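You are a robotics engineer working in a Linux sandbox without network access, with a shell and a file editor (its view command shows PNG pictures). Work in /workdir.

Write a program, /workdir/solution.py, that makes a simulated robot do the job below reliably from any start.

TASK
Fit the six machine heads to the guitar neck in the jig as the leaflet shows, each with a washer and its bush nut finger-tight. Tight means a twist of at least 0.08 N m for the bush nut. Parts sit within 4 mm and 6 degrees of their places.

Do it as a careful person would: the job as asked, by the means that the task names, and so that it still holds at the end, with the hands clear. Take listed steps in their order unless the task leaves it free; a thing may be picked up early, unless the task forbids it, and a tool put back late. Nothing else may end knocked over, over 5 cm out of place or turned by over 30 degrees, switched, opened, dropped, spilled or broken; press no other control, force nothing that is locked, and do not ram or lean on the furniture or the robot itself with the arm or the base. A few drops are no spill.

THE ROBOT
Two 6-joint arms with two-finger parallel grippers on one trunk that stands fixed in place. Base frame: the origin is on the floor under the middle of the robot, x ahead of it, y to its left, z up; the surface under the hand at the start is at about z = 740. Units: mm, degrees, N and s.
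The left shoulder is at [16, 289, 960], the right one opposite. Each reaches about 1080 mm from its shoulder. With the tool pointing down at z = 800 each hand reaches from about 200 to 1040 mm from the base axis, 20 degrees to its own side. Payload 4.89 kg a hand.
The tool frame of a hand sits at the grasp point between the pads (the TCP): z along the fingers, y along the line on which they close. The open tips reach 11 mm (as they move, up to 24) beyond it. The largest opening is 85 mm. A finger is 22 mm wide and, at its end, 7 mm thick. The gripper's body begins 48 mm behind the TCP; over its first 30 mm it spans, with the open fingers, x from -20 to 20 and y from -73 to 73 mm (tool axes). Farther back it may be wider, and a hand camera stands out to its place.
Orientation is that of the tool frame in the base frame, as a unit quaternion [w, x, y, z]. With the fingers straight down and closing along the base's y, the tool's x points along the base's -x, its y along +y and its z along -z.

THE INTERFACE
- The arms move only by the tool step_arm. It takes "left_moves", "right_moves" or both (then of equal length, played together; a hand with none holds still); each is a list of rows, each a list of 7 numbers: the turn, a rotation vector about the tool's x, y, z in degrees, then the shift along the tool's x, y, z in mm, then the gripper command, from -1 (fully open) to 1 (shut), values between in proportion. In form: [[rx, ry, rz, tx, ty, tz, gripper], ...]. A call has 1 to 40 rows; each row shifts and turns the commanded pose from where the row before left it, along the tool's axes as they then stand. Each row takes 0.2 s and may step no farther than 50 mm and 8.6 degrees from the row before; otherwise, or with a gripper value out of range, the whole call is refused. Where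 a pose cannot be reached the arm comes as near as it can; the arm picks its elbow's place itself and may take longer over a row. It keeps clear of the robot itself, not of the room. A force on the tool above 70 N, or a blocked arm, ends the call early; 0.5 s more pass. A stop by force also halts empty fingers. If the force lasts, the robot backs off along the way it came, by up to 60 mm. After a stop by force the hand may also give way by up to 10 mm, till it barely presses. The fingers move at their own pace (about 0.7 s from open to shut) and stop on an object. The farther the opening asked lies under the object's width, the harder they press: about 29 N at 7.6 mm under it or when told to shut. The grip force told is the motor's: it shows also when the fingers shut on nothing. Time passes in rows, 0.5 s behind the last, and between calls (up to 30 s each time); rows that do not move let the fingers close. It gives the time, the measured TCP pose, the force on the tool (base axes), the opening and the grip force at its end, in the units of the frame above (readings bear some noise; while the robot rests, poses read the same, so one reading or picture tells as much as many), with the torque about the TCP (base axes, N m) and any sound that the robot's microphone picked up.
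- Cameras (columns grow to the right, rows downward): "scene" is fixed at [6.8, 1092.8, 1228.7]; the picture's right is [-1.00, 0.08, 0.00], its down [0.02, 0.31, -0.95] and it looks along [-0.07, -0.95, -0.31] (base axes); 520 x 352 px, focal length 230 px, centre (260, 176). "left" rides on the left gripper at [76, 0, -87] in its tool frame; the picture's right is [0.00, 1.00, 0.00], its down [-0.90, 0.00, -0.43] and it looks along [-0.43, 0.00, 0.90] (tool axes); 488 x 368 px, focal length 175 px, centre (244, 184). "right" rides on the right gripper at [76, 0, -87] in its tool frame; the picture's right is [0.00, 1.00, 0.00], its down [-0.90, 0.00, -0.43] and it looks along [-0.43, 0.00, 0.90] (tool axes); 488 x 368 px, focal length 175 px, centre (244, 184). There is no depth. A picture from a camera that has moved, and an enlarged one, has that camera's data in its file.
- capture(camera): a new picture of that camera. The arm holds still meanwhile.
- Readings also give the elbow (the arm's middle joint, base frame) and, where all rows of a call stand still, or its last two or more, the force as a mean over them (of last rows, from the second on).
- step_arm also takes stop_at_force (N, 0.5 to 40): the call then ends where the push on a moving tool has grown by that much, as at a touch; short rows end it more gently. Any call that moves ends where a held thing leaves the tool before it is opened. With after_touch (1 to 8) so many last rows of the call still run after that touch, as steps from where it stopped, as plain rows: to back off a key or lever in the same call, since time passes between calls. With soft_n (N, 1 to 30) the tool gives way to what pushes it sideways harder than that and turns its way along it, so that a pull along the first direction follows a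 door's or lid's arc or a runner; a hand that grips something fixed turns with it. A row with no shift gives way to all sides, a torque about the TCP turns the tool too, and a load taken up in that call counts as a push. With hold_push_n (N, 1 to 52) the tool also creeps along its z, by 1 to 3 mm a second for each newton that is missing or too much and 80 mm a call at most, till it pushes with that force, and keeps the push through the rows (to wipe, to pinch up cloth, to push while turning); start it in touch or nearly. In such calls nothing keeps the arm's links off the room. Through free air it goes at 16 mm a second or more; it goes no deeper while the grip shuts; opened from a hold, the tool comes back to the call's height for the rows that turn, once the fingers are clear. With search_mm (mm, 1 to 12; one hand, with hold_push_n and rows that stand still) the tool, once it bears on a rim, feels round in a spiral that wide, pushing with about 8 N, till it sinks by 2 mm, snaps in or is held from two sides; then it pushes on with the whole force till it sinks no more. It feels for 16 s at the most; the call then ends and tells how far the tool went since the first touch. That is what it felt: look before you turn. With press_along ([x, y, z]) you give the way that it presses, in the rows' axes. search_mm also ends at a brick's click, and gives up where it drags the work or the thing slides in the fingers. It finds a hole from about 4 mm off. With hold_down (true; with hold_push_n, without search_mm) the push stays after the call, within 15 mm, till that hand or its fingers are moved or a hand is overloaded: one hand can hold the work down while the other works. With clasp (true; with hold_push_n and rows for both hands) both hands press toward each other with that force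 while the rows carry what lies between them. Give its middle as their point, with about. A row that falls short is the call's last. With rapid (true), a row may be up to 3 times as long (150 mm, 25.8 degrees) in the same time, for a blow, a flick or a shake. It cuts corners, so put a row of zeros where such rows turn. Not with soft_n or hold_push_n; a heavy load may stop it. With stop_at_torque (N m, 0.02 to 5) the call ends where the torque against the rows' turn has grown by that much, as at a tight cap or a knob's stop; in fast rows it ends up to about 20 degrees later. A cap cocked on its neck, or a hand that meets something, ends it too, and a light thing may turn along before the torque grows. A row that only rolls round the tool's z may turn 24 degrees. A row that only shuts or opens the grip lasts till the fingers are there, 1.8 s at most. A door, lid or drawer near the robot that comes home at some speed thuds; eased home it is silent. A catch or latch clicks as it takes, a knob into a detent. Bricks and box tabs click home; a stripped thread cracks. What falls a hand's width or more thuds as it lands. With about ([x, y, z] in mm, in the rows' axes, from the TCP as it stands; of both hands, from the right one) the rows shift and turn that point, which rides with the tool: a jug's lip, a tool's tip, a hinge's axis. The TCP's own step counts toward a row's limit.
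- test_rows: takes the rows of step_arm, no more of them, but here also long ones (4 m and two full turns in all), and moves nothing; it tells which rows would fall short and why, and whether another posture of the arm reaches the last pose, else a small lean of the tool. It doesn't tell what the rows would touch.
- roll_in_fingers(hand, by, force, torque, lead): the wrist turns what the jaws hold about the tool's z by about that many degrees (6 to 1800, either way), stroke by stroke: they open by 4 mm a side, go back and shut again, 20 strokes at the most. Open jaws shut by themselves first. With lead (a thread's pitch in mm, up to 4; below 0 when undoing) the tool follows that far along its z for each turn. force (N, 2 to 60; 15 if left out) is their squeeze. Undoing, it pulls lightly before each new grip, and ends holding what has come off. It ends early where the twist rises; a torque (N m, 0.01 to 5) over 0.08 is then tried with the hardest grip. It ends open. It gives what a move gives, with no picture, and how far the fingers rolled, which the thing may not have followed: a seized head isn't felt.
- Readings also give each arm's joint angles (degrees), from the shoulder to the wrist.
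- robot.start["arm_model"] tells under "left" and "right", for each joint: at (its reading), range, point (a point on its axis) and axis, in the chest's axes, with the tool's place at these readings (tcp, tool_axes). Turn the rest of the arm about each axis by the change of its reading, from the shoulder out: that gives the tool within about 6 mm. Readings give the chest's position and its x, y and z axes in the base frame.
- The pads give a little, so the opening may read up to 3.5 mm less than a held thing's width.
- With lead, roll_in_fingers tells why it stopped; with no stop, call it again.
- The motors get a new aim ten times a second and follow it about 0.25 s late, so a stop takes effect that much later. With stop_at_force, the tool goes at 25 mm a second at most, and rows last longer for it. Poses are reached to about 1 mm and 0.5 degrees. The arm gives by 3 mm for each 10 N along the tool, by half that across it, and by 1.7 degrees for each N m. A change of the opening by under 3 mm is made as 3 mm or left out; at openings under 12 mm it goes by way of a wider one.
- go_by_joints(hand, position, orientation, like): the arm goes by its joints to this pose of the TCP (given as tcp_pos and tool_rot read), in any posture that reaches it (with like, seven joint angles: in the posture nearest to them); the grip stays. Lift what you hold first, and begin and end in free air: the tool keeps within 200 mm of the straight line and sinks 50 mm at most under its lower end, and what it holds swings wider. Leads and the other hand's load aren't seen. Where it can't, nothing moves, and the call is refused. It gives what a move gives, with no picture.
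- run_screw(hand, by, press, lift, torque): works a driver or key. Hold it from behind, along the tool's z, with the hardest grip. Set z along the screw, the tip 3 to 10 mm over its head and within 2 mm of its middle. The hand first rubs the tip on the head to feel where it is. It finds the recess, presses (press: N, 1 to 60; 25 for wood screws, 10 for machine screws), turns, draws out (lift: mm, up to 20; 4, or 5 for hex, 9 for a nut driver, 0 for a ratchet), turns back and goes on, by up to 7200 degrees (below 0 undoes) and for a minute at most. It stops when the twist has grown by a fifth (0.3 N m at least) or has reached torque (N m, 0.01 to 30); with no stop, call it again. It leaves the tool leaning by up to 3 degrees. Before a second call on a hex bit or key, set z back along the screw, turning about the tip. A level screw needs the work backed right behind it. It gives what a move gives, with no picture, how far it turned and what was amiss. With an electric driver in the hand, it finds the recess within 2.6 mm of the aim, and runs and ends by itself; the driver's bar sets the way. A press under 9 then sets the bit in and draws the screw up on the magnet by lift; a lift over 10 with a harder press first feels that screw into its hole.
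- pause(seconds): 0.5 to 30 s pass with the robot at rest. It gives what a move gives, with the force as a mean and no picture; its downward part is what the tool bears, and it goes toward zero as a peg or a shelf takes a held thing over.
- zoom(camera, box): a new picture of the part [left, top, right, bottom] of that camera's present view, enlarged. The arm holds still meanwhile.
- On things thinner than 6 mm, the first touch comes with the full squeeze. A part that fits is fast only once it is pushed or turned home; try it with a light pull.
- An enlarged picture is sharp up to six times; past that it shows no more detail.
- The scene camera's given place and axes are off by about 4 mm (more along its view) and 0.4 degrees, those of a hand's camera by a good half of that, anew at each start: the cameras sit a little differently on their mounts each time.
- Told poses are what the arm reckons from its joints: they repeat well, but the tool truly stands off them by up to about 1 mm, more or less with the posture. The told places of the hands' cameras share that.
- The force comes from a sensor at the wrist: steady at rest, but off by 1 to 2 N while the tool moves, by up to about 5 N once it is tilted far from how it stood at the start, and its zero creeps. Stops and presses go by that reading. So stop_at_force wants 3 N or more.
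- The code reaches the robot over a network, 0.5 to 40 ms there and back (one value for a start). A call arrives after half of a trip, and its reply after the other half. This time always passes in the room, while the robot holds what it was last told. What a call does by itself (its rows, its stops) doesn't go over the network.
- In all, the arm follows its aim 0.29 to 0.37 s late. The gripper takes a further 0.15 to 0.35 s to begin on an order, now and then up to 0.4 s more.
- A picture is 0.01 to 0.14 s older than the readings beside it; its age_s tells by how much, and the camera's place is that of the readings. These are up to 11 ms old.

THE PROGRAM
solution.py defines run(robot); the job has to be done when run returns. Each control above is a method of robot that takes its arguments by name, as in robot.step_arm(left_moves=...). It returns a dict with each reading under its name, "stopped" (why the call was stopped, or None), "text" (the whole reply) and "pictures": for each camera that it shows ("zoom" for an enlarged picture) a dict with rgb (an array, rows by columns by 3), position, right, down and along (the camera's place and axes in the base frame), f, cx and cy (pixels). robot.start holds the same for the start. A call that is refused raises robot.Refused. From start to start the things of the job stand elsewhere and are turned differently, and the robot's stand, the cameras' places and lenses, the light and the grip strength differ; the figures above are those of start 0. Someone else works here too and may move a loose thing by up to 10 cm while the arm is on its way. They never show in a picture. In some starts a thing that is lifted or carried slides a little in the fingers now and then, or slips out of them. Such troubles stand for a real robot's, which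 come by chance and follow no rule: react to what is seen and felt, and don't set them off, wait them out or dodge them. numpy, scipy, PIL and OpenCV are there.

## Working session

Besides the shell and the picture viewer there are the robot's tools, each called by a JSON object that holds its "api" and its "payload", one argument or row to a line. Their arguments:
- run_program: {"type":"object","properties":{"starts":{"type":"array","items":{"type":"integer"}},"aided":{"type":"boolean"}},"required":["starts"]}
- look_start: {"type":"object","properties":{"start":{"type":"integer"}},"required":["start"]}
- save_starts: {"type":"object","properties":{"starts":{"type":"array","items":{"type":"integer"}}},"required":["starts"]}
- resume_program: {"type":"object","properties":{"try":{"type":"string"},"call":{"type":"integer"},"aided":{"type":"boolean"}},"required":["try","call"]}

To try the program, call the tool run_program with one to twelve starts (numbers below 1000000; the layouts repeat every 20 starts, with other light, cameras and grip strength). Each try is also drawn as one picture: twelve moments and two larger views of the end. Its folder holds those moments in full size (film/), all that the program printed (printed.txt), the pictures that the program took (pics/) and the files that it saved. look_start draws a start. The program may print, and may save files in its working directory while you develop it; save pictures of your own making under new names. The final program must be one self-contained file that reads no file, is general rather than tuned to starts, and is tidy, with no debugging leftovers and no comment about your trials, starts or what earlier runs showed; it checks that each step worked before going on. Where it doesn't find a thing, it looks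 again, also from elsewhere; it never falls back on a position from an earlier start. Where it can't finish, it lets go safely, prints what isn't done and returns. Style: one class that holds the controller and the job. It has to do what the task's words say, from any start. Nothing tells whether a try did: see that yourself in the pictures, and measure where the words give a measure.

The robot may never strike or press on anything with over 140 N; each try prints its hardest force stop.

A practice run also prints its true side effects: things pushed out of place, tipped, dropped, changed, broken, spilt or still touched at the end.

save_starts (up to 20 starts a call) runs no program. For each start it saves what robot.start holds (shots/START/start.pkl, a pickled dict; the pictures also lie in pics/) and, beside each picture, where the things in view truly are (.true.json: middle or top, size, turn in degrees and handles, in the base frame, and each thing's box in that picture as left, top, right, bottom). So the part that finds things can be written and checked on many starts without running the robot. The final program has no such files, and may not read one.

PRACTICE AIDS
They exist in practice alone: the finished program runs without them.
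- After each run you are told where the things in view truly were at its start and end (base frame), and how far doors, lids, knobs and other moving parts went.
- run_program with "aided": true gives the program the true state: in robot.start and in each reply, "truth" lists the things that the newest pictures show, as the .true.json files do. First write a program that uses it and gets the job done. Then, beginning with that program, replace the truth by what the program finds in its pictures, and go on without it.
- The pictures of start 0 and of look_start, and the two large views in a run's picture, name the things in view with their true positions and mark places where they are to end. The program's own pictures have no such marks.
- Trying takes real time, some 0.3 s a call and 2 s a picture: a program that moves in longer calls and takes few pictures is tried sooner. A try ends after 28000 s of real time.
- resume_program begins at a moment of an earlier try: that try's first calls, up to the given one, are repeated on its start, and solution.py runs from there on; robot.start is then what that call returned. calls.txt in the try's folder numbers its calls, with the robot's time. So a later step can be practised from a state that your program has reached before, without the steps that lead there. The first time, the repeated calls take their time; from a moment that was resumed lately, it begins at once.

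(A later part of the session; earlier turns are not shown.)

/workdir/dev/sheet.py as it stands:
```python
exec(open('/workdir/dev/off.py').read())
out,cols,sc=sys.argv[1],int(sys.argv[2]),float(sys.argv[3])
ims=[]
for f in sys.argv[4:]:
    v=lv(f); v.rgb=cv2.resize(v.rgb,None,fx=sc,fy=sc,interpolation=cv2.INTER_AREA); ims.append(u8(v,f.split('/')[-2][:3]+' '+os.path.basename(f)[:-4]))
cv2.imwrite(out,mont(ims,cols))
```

```bash
cd /workdir && grep -v TEXT runs/036_start14/log.txt | cut -c1-230 | head -90; python3 dev/sheet.py tmp/s.png 4 0.8 $(ls runs/036_start14/v*see_flat.pkl | sed -n 3,14p)
```

```text
[217.4 #124] posts [array([-0.3,  0.3]), array([-0.35, -0.2 ]), array([-0.4, -0.2]), array([-0.25, -0.3 ]), array([-0.15, -0.15]), array([-0.1,  0.2])] [0.77 0.96 0.93 0.96 0.96 0.88]
[220.0 #126] rack [-117.49   -2.63   -4.     -3.9    -0.     -0.  ] 0.68
[220.0 #126] survey washer 6
[233.3 #134] DROP washer [ 3.25 23.54 52.11]
[233.3 #134] MISHAP place_washer the held thing left the tool [24.76 43.55 52.7 ] 21.6
[237.6 #138] inspect 0 [ 1.88 -1.65] 0.24
[240.2 #140] rack [-117.64   -2.65   -4.     -3.88   -0.     -0.  ] 0.7
[247.3 #146] sighted [(np.float32(0.99), array([-8. ,  0.2, 26. ])), (np.float32(0.44), array([52.8, 76.7,  2.2])), (np.float32(0.41), array([ 44.3, -11. ,  -1. ])), (np.float32(0.4), array([ 57.4, -48.4,   3. ]))]
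[256.7 #152] close 0.98 [-8.16  0.34 26.75]
[256.7 #152] STRAY washer [-8.16  0.34 26.75] 36.8
[259.3 #154] flat [-7.96  0.44 26.  ] [0.2 0.1 0. ] 0.96
[261.0 #156] flat [-7.96  0.34 26.  ] [0.2 0.  0. ] 0.96
[261.0 #156] slide [-26.94  26.8    0.  ] [-0.  0.  0.] 135.15
[274.3 #164] flat [-24.31  21.06  26.  ] [ 7.9 -3.4  0. ] 0.98
[274.3 #164] slide [-10.63   2.82   0.  ] [-0.  0.  0.] 165.15
[287.6 #175] flat [-31.58  22.6   26.  ] [ 2.3 -1.   0. ] 0.98
[287.6 #175] slide [-2.9   0.77  0.  ] [-0.  0.  0.] 165.15
[298.0 #183] flat [-32.89  23.39  26.  ] [1.3 0.1 0. ] 0.97
[298.0 #183] edge 5.93 0.9 -2.0 181.15
[298.0 #183] slide [-4.93 -0.01  0.  ] [-0. -0.  0.] 180.15
[308.6 #192] flat [-36.62  22.68  26.  ] [ 0.7 -0.7  0. ] 0.98
[308.6 #192] edge 1.99 0.93 0.73 181.65
[308.6 #192] slide [-0.99 -0.    0.  ] [-0. -0.  0.] 180.15
[319.9 #202] flat [-36.92  22.78  26.  ] [0.6 0.1 0. ] 0.97
[319.9 #202] edge 1.62 0.95 1.02 181.65
[319.9 #202] slide [-0.62 -0.    0.  ] [-0. -0.  0.] 180.15
[329.8 #210] flat [-36.88  22.58  26.  ] [ 0.6 -0.2  0. ] 0.98
[329.8 #210] edge 1.74 0.92 0.99 181.15
[329.8 #210] slide [-0.74 -0.    0.  ] [-0. -0.  0.] 180.15
[339.6 #218] flat [-37.54  22.88  26.  ] [0.  0.3 0. ] 0.97
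[339.6 #218] edge 1.15 0.93 1.65 181.65
[346.4 #223] pinch 12.0 [-11.82   0.    -4.5 ] [-0.2 -0.1  0.8]
[346.4 #223] MISHAP place_washer the washer was not gripped [-49.38  22.15  21.6 ] 12.0
[351.3 #227] inspect 0 [-2.18  0.3 ] 0.23
[353.9 #229] rack [-117.56   -2.58   -4.     -3.87   -0.     -0.  ] 0.7
[360.6 #235] sighted [(np.float32(0.97), array([-34.6,  22.8,  25.8])), (np.float32(0.51), array([-34. ,  10.7,  -5.8])), (np.float32(0.49), array([-43.5, -36.9,   6.5])), (np.float32(0.47), array([-53.1,  76.1,   1.5]))]
[370.1 #241] close 0.93 [-34.49  22.74  26.  ]
[370.1 #241] STRAY washer [-34.49  22.74  26.  ] 36.8
[372.6 #243] flat [-34.59  22.84  26.  ] [-0.1  0.1  0. ] 0.97
[374.2 #245] flat [-34.79  22.74  26.  ] [-0.3  0.   0. ] 0.95
[374.2 #245] edge 3.65 0.91 -0.1 181.65
[374.2 #245] slide [-2.65 -0.01  0.  ] [-0. -0.  0.] 180.15
[384.4 #253] flat [-36.08  23.13  26.  ] [1.1 0.4 0. ] 0.97
[384.4 #253] edge 1.34 0.93 0.19 181.15
[392.0 #259] pinch 12.0 [-12.66  -0.    -5.09] [-7.1  2.3  1.8]
[392.0 #259] MISHAP place_washer the washer was not gripped [-48.61  24.86  20.51] 12.0
[397.2 #263] inspect 0 [-2.4  0.3] 0.2
[399.8 #265] rack [-117.74   -2.44   -4.     -3.88   -0.     -0.  ] 0.7
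[406.5 #271] sighted [(np.float32(0.97), array([-33.3,  25.3,  26.5])), (np.float32(0.49), array([-42.6,   6.3,   7.2])), (np.float32(0.49), array([-53.3,  76.3,   2.2])), (np.float32(0.48), array([-32. ,  11.3,  -8.8]))]
[415.3 #277] close 0.99 [-33.16  25.39  26.5 ]
[415.3 #277] STRAY washer [-33.16  25.39  26.5 ] 36.8
[418.0 #279] flat [-33.26  25.49  26.  ] [-0.1  0.1  0. ] 0.97
[419.7 #281] flat [-33.26  25.39  26.  ] [-0.1  0.   0. ] 0.97
[419.7 #281] edge 4.73 0.93 -1.63 181.65
[419.7 #281] slide [-3.73 -0.01  0.  ] [-0. -0.  0.] 180.15
[430.0 #290] flat [-36.32  25.68  26.  ] [0.3 0.3 0. ] 0.93
[430.0 #290] edge 2.0 0.92 0.43 181.65
[430.0 #290] slide [-1. -0.  0.] [-0. -0.  0.] 180.15
[439.7 #298] flat [-36.52  25.38  26.  ] [ 0.7 -0.3  0. ] 0.97
[439.7 #298] edge 0.75 0.94 0.63 181.65
[446.3 #303] pinch 12.4 [-12.38  -0.    -4.01] [-6.4  1.6  1.8]
[446.3 #303] MISHAP place_washer the washer was not gripped [-48.76  26.02  21.52] 12.4
[451.4 #307] inspect 0 [-2.18  1.58] 0.24
[454.0 #309] rack [-117.87   -2.57   -4.     -3.91   -0.     -0.  ] 0.69
[460.8 #315] sighted [(np.float32(0.97), array([-34.7,  26.2,  26.2])), (np.float32(0.51), array([-34.9,  38.9,  -7. ])), (np.float32(0.47), array([-43. , -36.7,   8. ])), (np.float32(0.46), array([-39. ,  -6.4,   3.8]))]
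[470.5 #321] close 0.98 [-34.52  26.31  26.25]
[470.5 #321] STRAY washer [-34.52  26.31  26.25] 36.8
[473.0 #323] flat [-34.52  26.31  26.  ] [0. 0. 0.] 0.96
[474.6 #325] flat [-34.52  26.41  26.  ] [0.  0.1 0. ] 0.97
[474.6 #325] edge 2.49 0.92 -0.37 181.65
[474.6 #325] slide [-1.49 -0.    0.  ] [-0. -0.  0.] 180.15
[484.8 #333] flat [-34.77  26.31  26.  ] [ 1.1 -0.1  0. ] 0.97
[484.8 #333] edge 2.85 0.92 -0.12 182.15
[484.8 #333] slide [-1.85 -0.    0.  ] [-0. -0.  0.] 180.15
[494.5 #341] flat [-35.83  26.4   26.  ] [0.6 0.1 0. ] 0.94
[494.5 #341] edge 2.11 0.92 -0.06 181.65
[494.5 #341] slide [-1.11 -0.    0.  ] [-0. -0.  0.] 180.15
[504.3 #349] flat [-35.93  26.5   26.  ] [0.9 0.1 0. ] 0.98
[504.3 #349] edge 1.79 0.9 0.04 182.15
[504.3 #349] slide [-0.79 -0.    0.  ] [-0. -0.  0.] 180.15
[515.7 #359] flat [-36.24  26.4   26.  ] [ 0.4 -0.1  0. ] 0.97
[515.7 #359] edge 0.65 0.94 0.35 181.65
[524.7 #366] pinch 10.3 [-12.4  -0.   -4.6] [-9.8  1.   2.4]
[524.7 #366] MISHAP place_washer the washer was not gripped [-48.46  26.43  20.92] 10.3
[530.3 #370] inspect 0 [-2.02 -1.2 ] 0.22
[532.9 #372] rack [-117.59   -2.43   -4.     -3.9    -0.     -0.  ] 0.7
[539.7 #378] sighted [(np.float32(0.97), array([-26.4,  28.5,  26. ])), (np.float32(0.47), array([-21.5,  12.9, -15.8])), (np.float32(0.47), array([-53.4,  76.6,   2.2])), (np.float32(0.47), array([-43.3, -36.9,   6.5]))]
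[549.5 #384] close 0.88 [-26.28  28.66  26.  ]
[549.5 #384] STRAY washer [-26.28  28.66  26.  ] 36.8
[552.2 #386] flat [-26.58  28.26  26.  ] [-0.3 -0.4  0. ] 0.97
```

View /workdir/tmp/s.png

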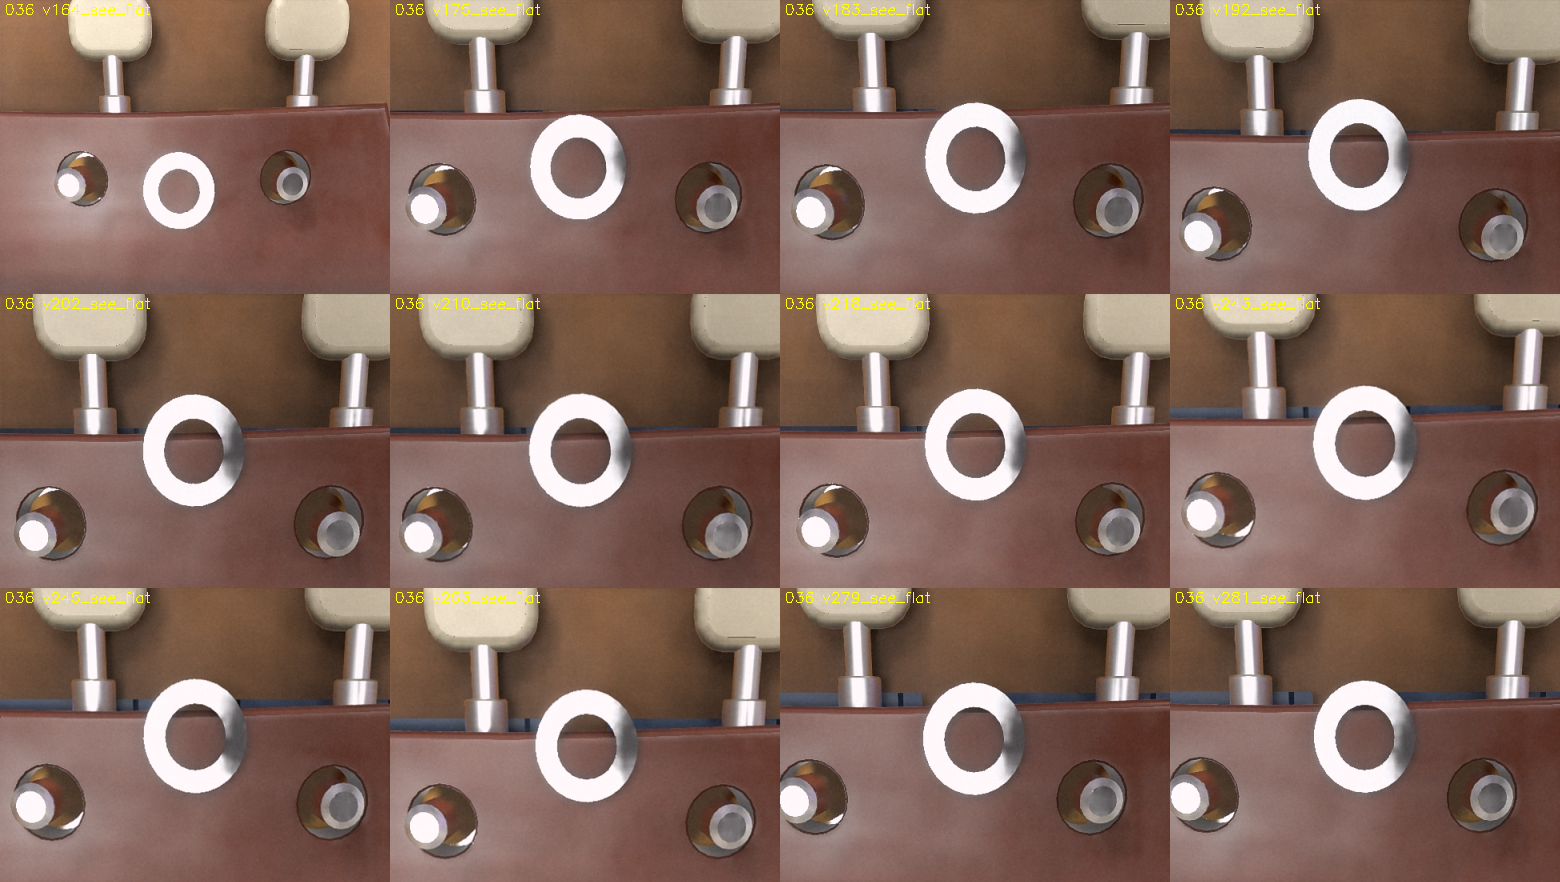

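```bash
cd /workdir && wc -l src/*.py && cat src/a_core.py && cat mk.sh && cat dev/d3.py
```

```text
  205 src/a_core.py
   58 src/b_heads.py
   59 src/c_rings.py
   37 src/d_neck.py
   64 src/e_strays.py
  129 src/f_ground.py
  957 src/n_class.py
 1509 total
"""Fits six machine heads to a guitar neck in its jig, in the leaflet's order:
heads into the nests, the neck over their posts, the washers, the bush nuts.

Lengths are mm and angles degrees. A part's pose is [x, y, z, yaw, pitch, roll].
"""
from types import SimpleNamespace

import cv2
import numpy as np
from scipy import ndimage
from scipy.spatial.transform import Rotation

# The hand.
DOWN = np.diag([-1.0, 1.0, -1.0])
CAMERA_PLACE = np.array([75.7, 0.0, -86.3])
CAMERA_AXES = np.array([[0.0, -0.9028, -0.43], [1.0, 0.0, 0.0], [0.0, -0.43, 0.9028]])
TIP = 24.4                  # the nearly shut fingertips, beyond the TCP
OPENING = 85.0
STILL = [0.0] * 6
CARRY = 15.0                # a row's length with a washer or nut in the fingers
ROLL_BACK = 1.0
REACH = 885.0               # from an arm's upright axis, with the fingers down near the bench
WRIST = 162.0               # the wrist's turn either way

# The jig, from the middle of its nests; the neck's holes lie on the same grid.
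BENCH = 740.0
JIG_HEIGHT = 12.0
GRID = np.array([[x, y, 0.0] for x in (26.0, -26.0) for y in (43.0, 0.0, -43.0)])

# A machine head, from the foot of its post's axis.
HEAD_HEIGHT = 38.0
KEY = np.array([-29.85, 6.0, 6.5])


def turn(yaw, pitch=0.0, roll=0.0):
    return Rotation.from_euler("ZYX", [yaw, pitch, roll], degrees=True).as_matrix()


def wrap(angle, period=360.0):
    return (angle + period / 2) % period - period / 2


def placed(pose, points):
    """Points of a part, in the base frame."""
    return np.asarray(points, float) @ turn(*pose[3:6]).T + pose[:3]


def solve(residual, start, pull, scales):
    """Robust least squares; pull holds each unknown toward its starting value."""
    x = np.array(start, float)
    hold = np.asarray(pull, float) ** 2 + 1e-6
    for scale in scales:
        r = residual(x)
        slope = np.column_stack([(residual(x + 1e-3 * e) - r) / 1e-3 for e in np.eye(len(x))])
        weighted = slope.T / (1 + (r / scale) ** 2) ** 2
        x -= np.linalg.solve(weighted @ slope + np.diag(hold), weighted @ r + hold * (x - start))
    return x


# Pictures. A view has rgb, its camera's place and axes, f and the principal point.

def remounted(view, mount):
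    """The view with its camera shifted and turned by the mount's error."""
    tilt = Rotation.from_rotvec(mount[3:], degrees=True).as_matrix()
    return SimpleNamespace(**{**vars(view), "place": view.told_place + view.told_axes @ mount[:3],
                              "axes": view.told_axes @ tilt})


def project(view, points):
    q = (np.asarray(points, float) - view.place) @ view.axes
    return view.f * q[..., :2] / np.maximum(q[..., 2:], 1.0) + view.centre


def rays(view, pixels):
    q = (pixels - view.centre) / view.f
    return np.column_stack([q, np.ones(len(q))]) @ view.axes.T


def sample(view, image, points):
    """The image's values where it shows these points; NaN beyond its border."""
    uv = project(view, points).astype(np.float32)
    if uv.ndim == 2:
        return sample(view, image, np.asarray(points)[None])[0]
    return cv2.remap(image, uv[..., 0], uv[..., 1], cv2.INTER_LINEAR, borderValue=[np.nan] * 4)


def plan(view, image, middle, half, step):
    """The image as a map of the level plane through middle, and each cell's point."""
    xs, ys = (middle[i] + np.arange(-half[i], half[i], step) for i in (0, 1))
    cells = np.stack([*np.meshgrid(xs, ys, indexing="ij"), np.full((len(xs), len(ys)), middle[2])], -1)
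    return sample(view, image, cells), cells


def best_matches(image, cells, pattern, half, yaws, count=1, apart=20.0):
    """Where a map looks most like pattern(x, y), which is NaN where it doesn't matter."""
    step = cells[1, 0, 0] - cells[0, 0, 0]
    known = np.isfinite(image)
    if not known.any():
        return []
    image = np.where(known, image, np.median(image[known])).astype(np.float32)
    top, top_yaw = np.full(image.shape, -1.0), np.zeros(image.shape)
    n = np.ceil(np.array(half) / step).astype(int)
    gx, gy = np.mgrid[-n[0]:n[0] + 1, -n[1]:n[1] + 1] * step
    floor = (0.15 * image.std()) ** 2
    for yaw in yaws:
        c, s = np.cos(np.radians(yaw)), np.sin(np.radians(yaw))
        shape = pattern(c * gx + s * gy, c * gy - s * gx)
        used = np.isfinite(shape)
        shape = np.where(used, (shape - np.nanmean(shape)) / np.nanstd(shape), 0.0)
        mean, square, cross = (cv2.filter2D(a, -1, (k / used.sum()).astype(np.float32))
                               for a, k in ((image, used), (image ** 2, used), (image, shape)))
        score = cross / np.sqrt(np.maximum(square - mean ** 2, 0) + floor + 1e-12)
        top_yaw[score > top] = yaw
        top = np.maximum(top, score)
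    top[~known] = -1
    found = []
    for _ in range(count):
        at = np.unravel_index(top.argmax(), top.shape)
        found.append((top[at], np.r_[cells[at], top_yaw[at], 0.0, 0.0]))
        top[np.linalg.norm(cells - cells[at], axis=-1) < apart] = -1
    return found


# Outlines. A row is [x, y, outward x, outward y, z if that side faces the camera, z if not].

def circle(radius, heights=(0.0, 0.0), count=48, at=(0.0, 0.0), hollow=False):
    a = np.linspace(0, 2 * np.pi, count, endpoint=False)
    out = np.column_stack([np.cos(a), np.sin(a)])
    return np.column_stack([radius * out + at[:2], -out if hollow else out, np.tile(heights, (count, 1))])


def rectangle(half, heights, at=(0.0, 0.0), hollow=False, count=8):
    rows = []
    for nx, ny in ((1, 0), (-1, 0), (0, 1), (0, -1)):
        for t in np.linspace(-0.8, 0.8, count):
            sign = -1 if hollow else 1
            rows.append([at[0] + half[0] * (nx or t), at[1] + half[1] * (ny or t), sign * nx, sign * ny, *heights])
    return np.array(rows)


def rounded(half, radius, at, count=64):
    a = (np.arange(count) + 0.5) * 2 * np.pi / count
    points = np.column_stack([np.cos(a), np.sin(a)]) * half
    core = np.clip(points, radius - np.array(half), np.array(half) - radius)
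    out = (points - core) / np.linalg.norm(points - core, axis=1, keepdims=True)
    return np.column_stack([core + radius * out + at[:2], out, np.full((count, 2), at[2])])


def trace(view, image, outline, pose, reach):
    """Finds, across each outline point, where the image falls most steeply outward."""
    eye = (view.place - pose[:3]) @ turn(*pose[3:])
    facing = ((eye[:2] - outline[:, :2]) * outline[:, 2:4]).sum(1) > 0
    points = np.column_stack([outline[:, :2], np.where(facing, outline[:, 4], outline[:, 5])])
    normals = np.column_stack([outline[:, 2:4], np.zeros(len(outline))])
    step = np.linalg.norm(eye) / view.f / 2
    n = int(reach / step) + 3
    offsets = np.arange(-n, n + 1) * step
    profile = sample(view, image, placed(pose, points[:, None] + offsets[:, None] * normals[:, None]))
    fall = np.nan_to_num(-ndimage.gaussian_filter1d(profile, 1.6, axis=1, order=1, mode="nearest"))
    peak = fall[:, 1:-1].argmax(1) + 1
    before, most, after = (fall[np.arange(len(fall)), peak + i] for i in (-1, 0, 1))
    good = (most >= before) & (most >= after) & (most > max(1e-9, 0.2 * np.percentile(most, 75)))
    shift = offsets[peak] + step * 0.5 * (before - after) / np.minimum(before - 2 * most + after, -1e-12)
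    pixels = project(view, placed(pose, points + shift[:, None] * normals))
    return points[good], normals[good], pixels[good]


def gaps(view, edges, pose):
    """How far the traced edges lie outside the outline of a part at this pose."""
    points, normals, pixels = edges
    axes = turn(*pose[3:6])
    eye, way = (view.place - pose[:3]) @ axes, rays(view, pixels) @ axes
    hits = eye + way * ((points[:, 2] - eye[2]) / way[:, 2])[:, None]
    return ((hits - points) * normals).sum(1)


def fit(view, image, outline, pose, reaches, pull):
    """The pose that lays the outline on the picture's edges, and the share of it that is met."""
    first, pose = np.array(pose, float), np.array(pose, float)
    for reach in reaches:
        edges = trace(view, image, outline, pose, reach)
        if len(edges[0]) < 8:
            return first, 0.0
        pose = solve(lambda p: gaps(view, edges, p), pose, pull, (reach, reach / 2, reach / 4))
    slack = max(0.3, 0.8 * np.linalg.norm(view.place - pose[:3]) / view.f)
    return pose, np.sum(np.abs(gaps(view, edges, pose)) < slack) / len(outline)


def blueness(rgb):
    return (rgb[..., 2] - rgb[..., 0]) / (rgb[..., 2] + rgb[..., 0] + 20)


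def nests_pattern(x, y):
    x, y = np.abs(np.abs(x) - 26), np.abs(y - 43 * np.clip(np.round(y / 43), -1, 1))
    edge = np.maximum(x - 14.4, y - 16.4)
    return np.where(edge < 8, (edge < 0) & (edge > -4), np.nan)


NESTS = np.vstack([rectangle((14.4, 16.4), (1, 3), at) for at in GRID]
                  + [rectangle((10.4, 12.4), (1, 2), at, hollow=True) for at in GRID])
KEY_OUTLINE = rounded((6.75, 9.0), 5.3, KEY)
KEY_OUTLINE = KEY_OUTLINE[(KEY_OUTLINE[:, 2] < 0) | (np.abs(KEY_OUTLINE[:, 1] - KEY[1]) > 3)]
FIXED = 1e3
LEVEL = (0, 0, 0.05, 0, FIXED, FIXED)
FLAT = (0, 0, FIXED, 0, FIXED, FIXED)
#!/bin/bash
cd /workdir; cat src/[a-x]_*.py dev/hook.py dev/truth.py $1 > solution.py; python3 -c "import ast;ast.parse(open('solution.py').read())"; date

def things(j):
    out = j.robot.capture(camera=j.arm.name)
    t = out.get('truth') or []
    return t.get('things', []) if isinstance(t, dict) else t

def drop_on_way(j, top, share, pace=15, wide=7, over=None):
    """Carries the held part toward top and opens the fingers at that share of the level leg."""
    over = over or j.clear
    here = j.tool()[0]
    j.move((np.r_[here[:2], over], j.yaw()), pace=pace, rest=0)
    a, b = j.tool()[0], np.r_[top[:2], over]
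    n = int(np.ceil(np.linalg.norm(b - a) / pace))
    k = int(round(share * n))
    rows = j.rows_through([(a + (b - a) * i / n, j.tool()[1]) for i in range(1, min(n, k + 2) + 1)])
    g0 = 1 - 2 * j.arm.opening / OPENING
    j.arm.opening = float(j.reading('gripper_width') + wide); g1 = 1 - 2 * j.arm.opening / OPENING
    moves = [[*map(float, r), g1 if i >= k - 2 else g0] for i, r in enumerate(rows)] + [[0] * 6 + [g1]] * 2
    j.reply = j.robot.step_arm(**{j.arm.name + '_moves': moves})
    return a + (b - a) * k / n

class Dropper(Dev):
    """Lets the part go once on the way to each post."""
    plan = []
    fresh = True
    def bring(s, kind, top):
        if s.fresh and s.plan:
            s.fresh = False
            s.take(kind)
            at = drop_on_way(s, top, s.plan.pop(0))
            NOTE('DROP', kind.name, at - s.jig[:3])
            raise Mishap('the held thing left the tool')
        return super().bring(kind, top)
    def place_washer(s, *a):
        r = super().place_washer(*a); s.fresh = True; NOTE('PLACED'); return r
    def place_nut(s, *a):
        r = super().place_nut(*a); s.fresh = True; NOTE('PLACED'); return r
    def screw(s, index): return True

def run(robot):
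    j = Dropper(robot, STATE); j.plan = list(PLAN)
    try: getattr(j, STEP)()
    except (RuntimeError, Mishap) as e: NOTE('FAILED', e)
    except Exception:
        import traceback; traceback.print_exc()
```

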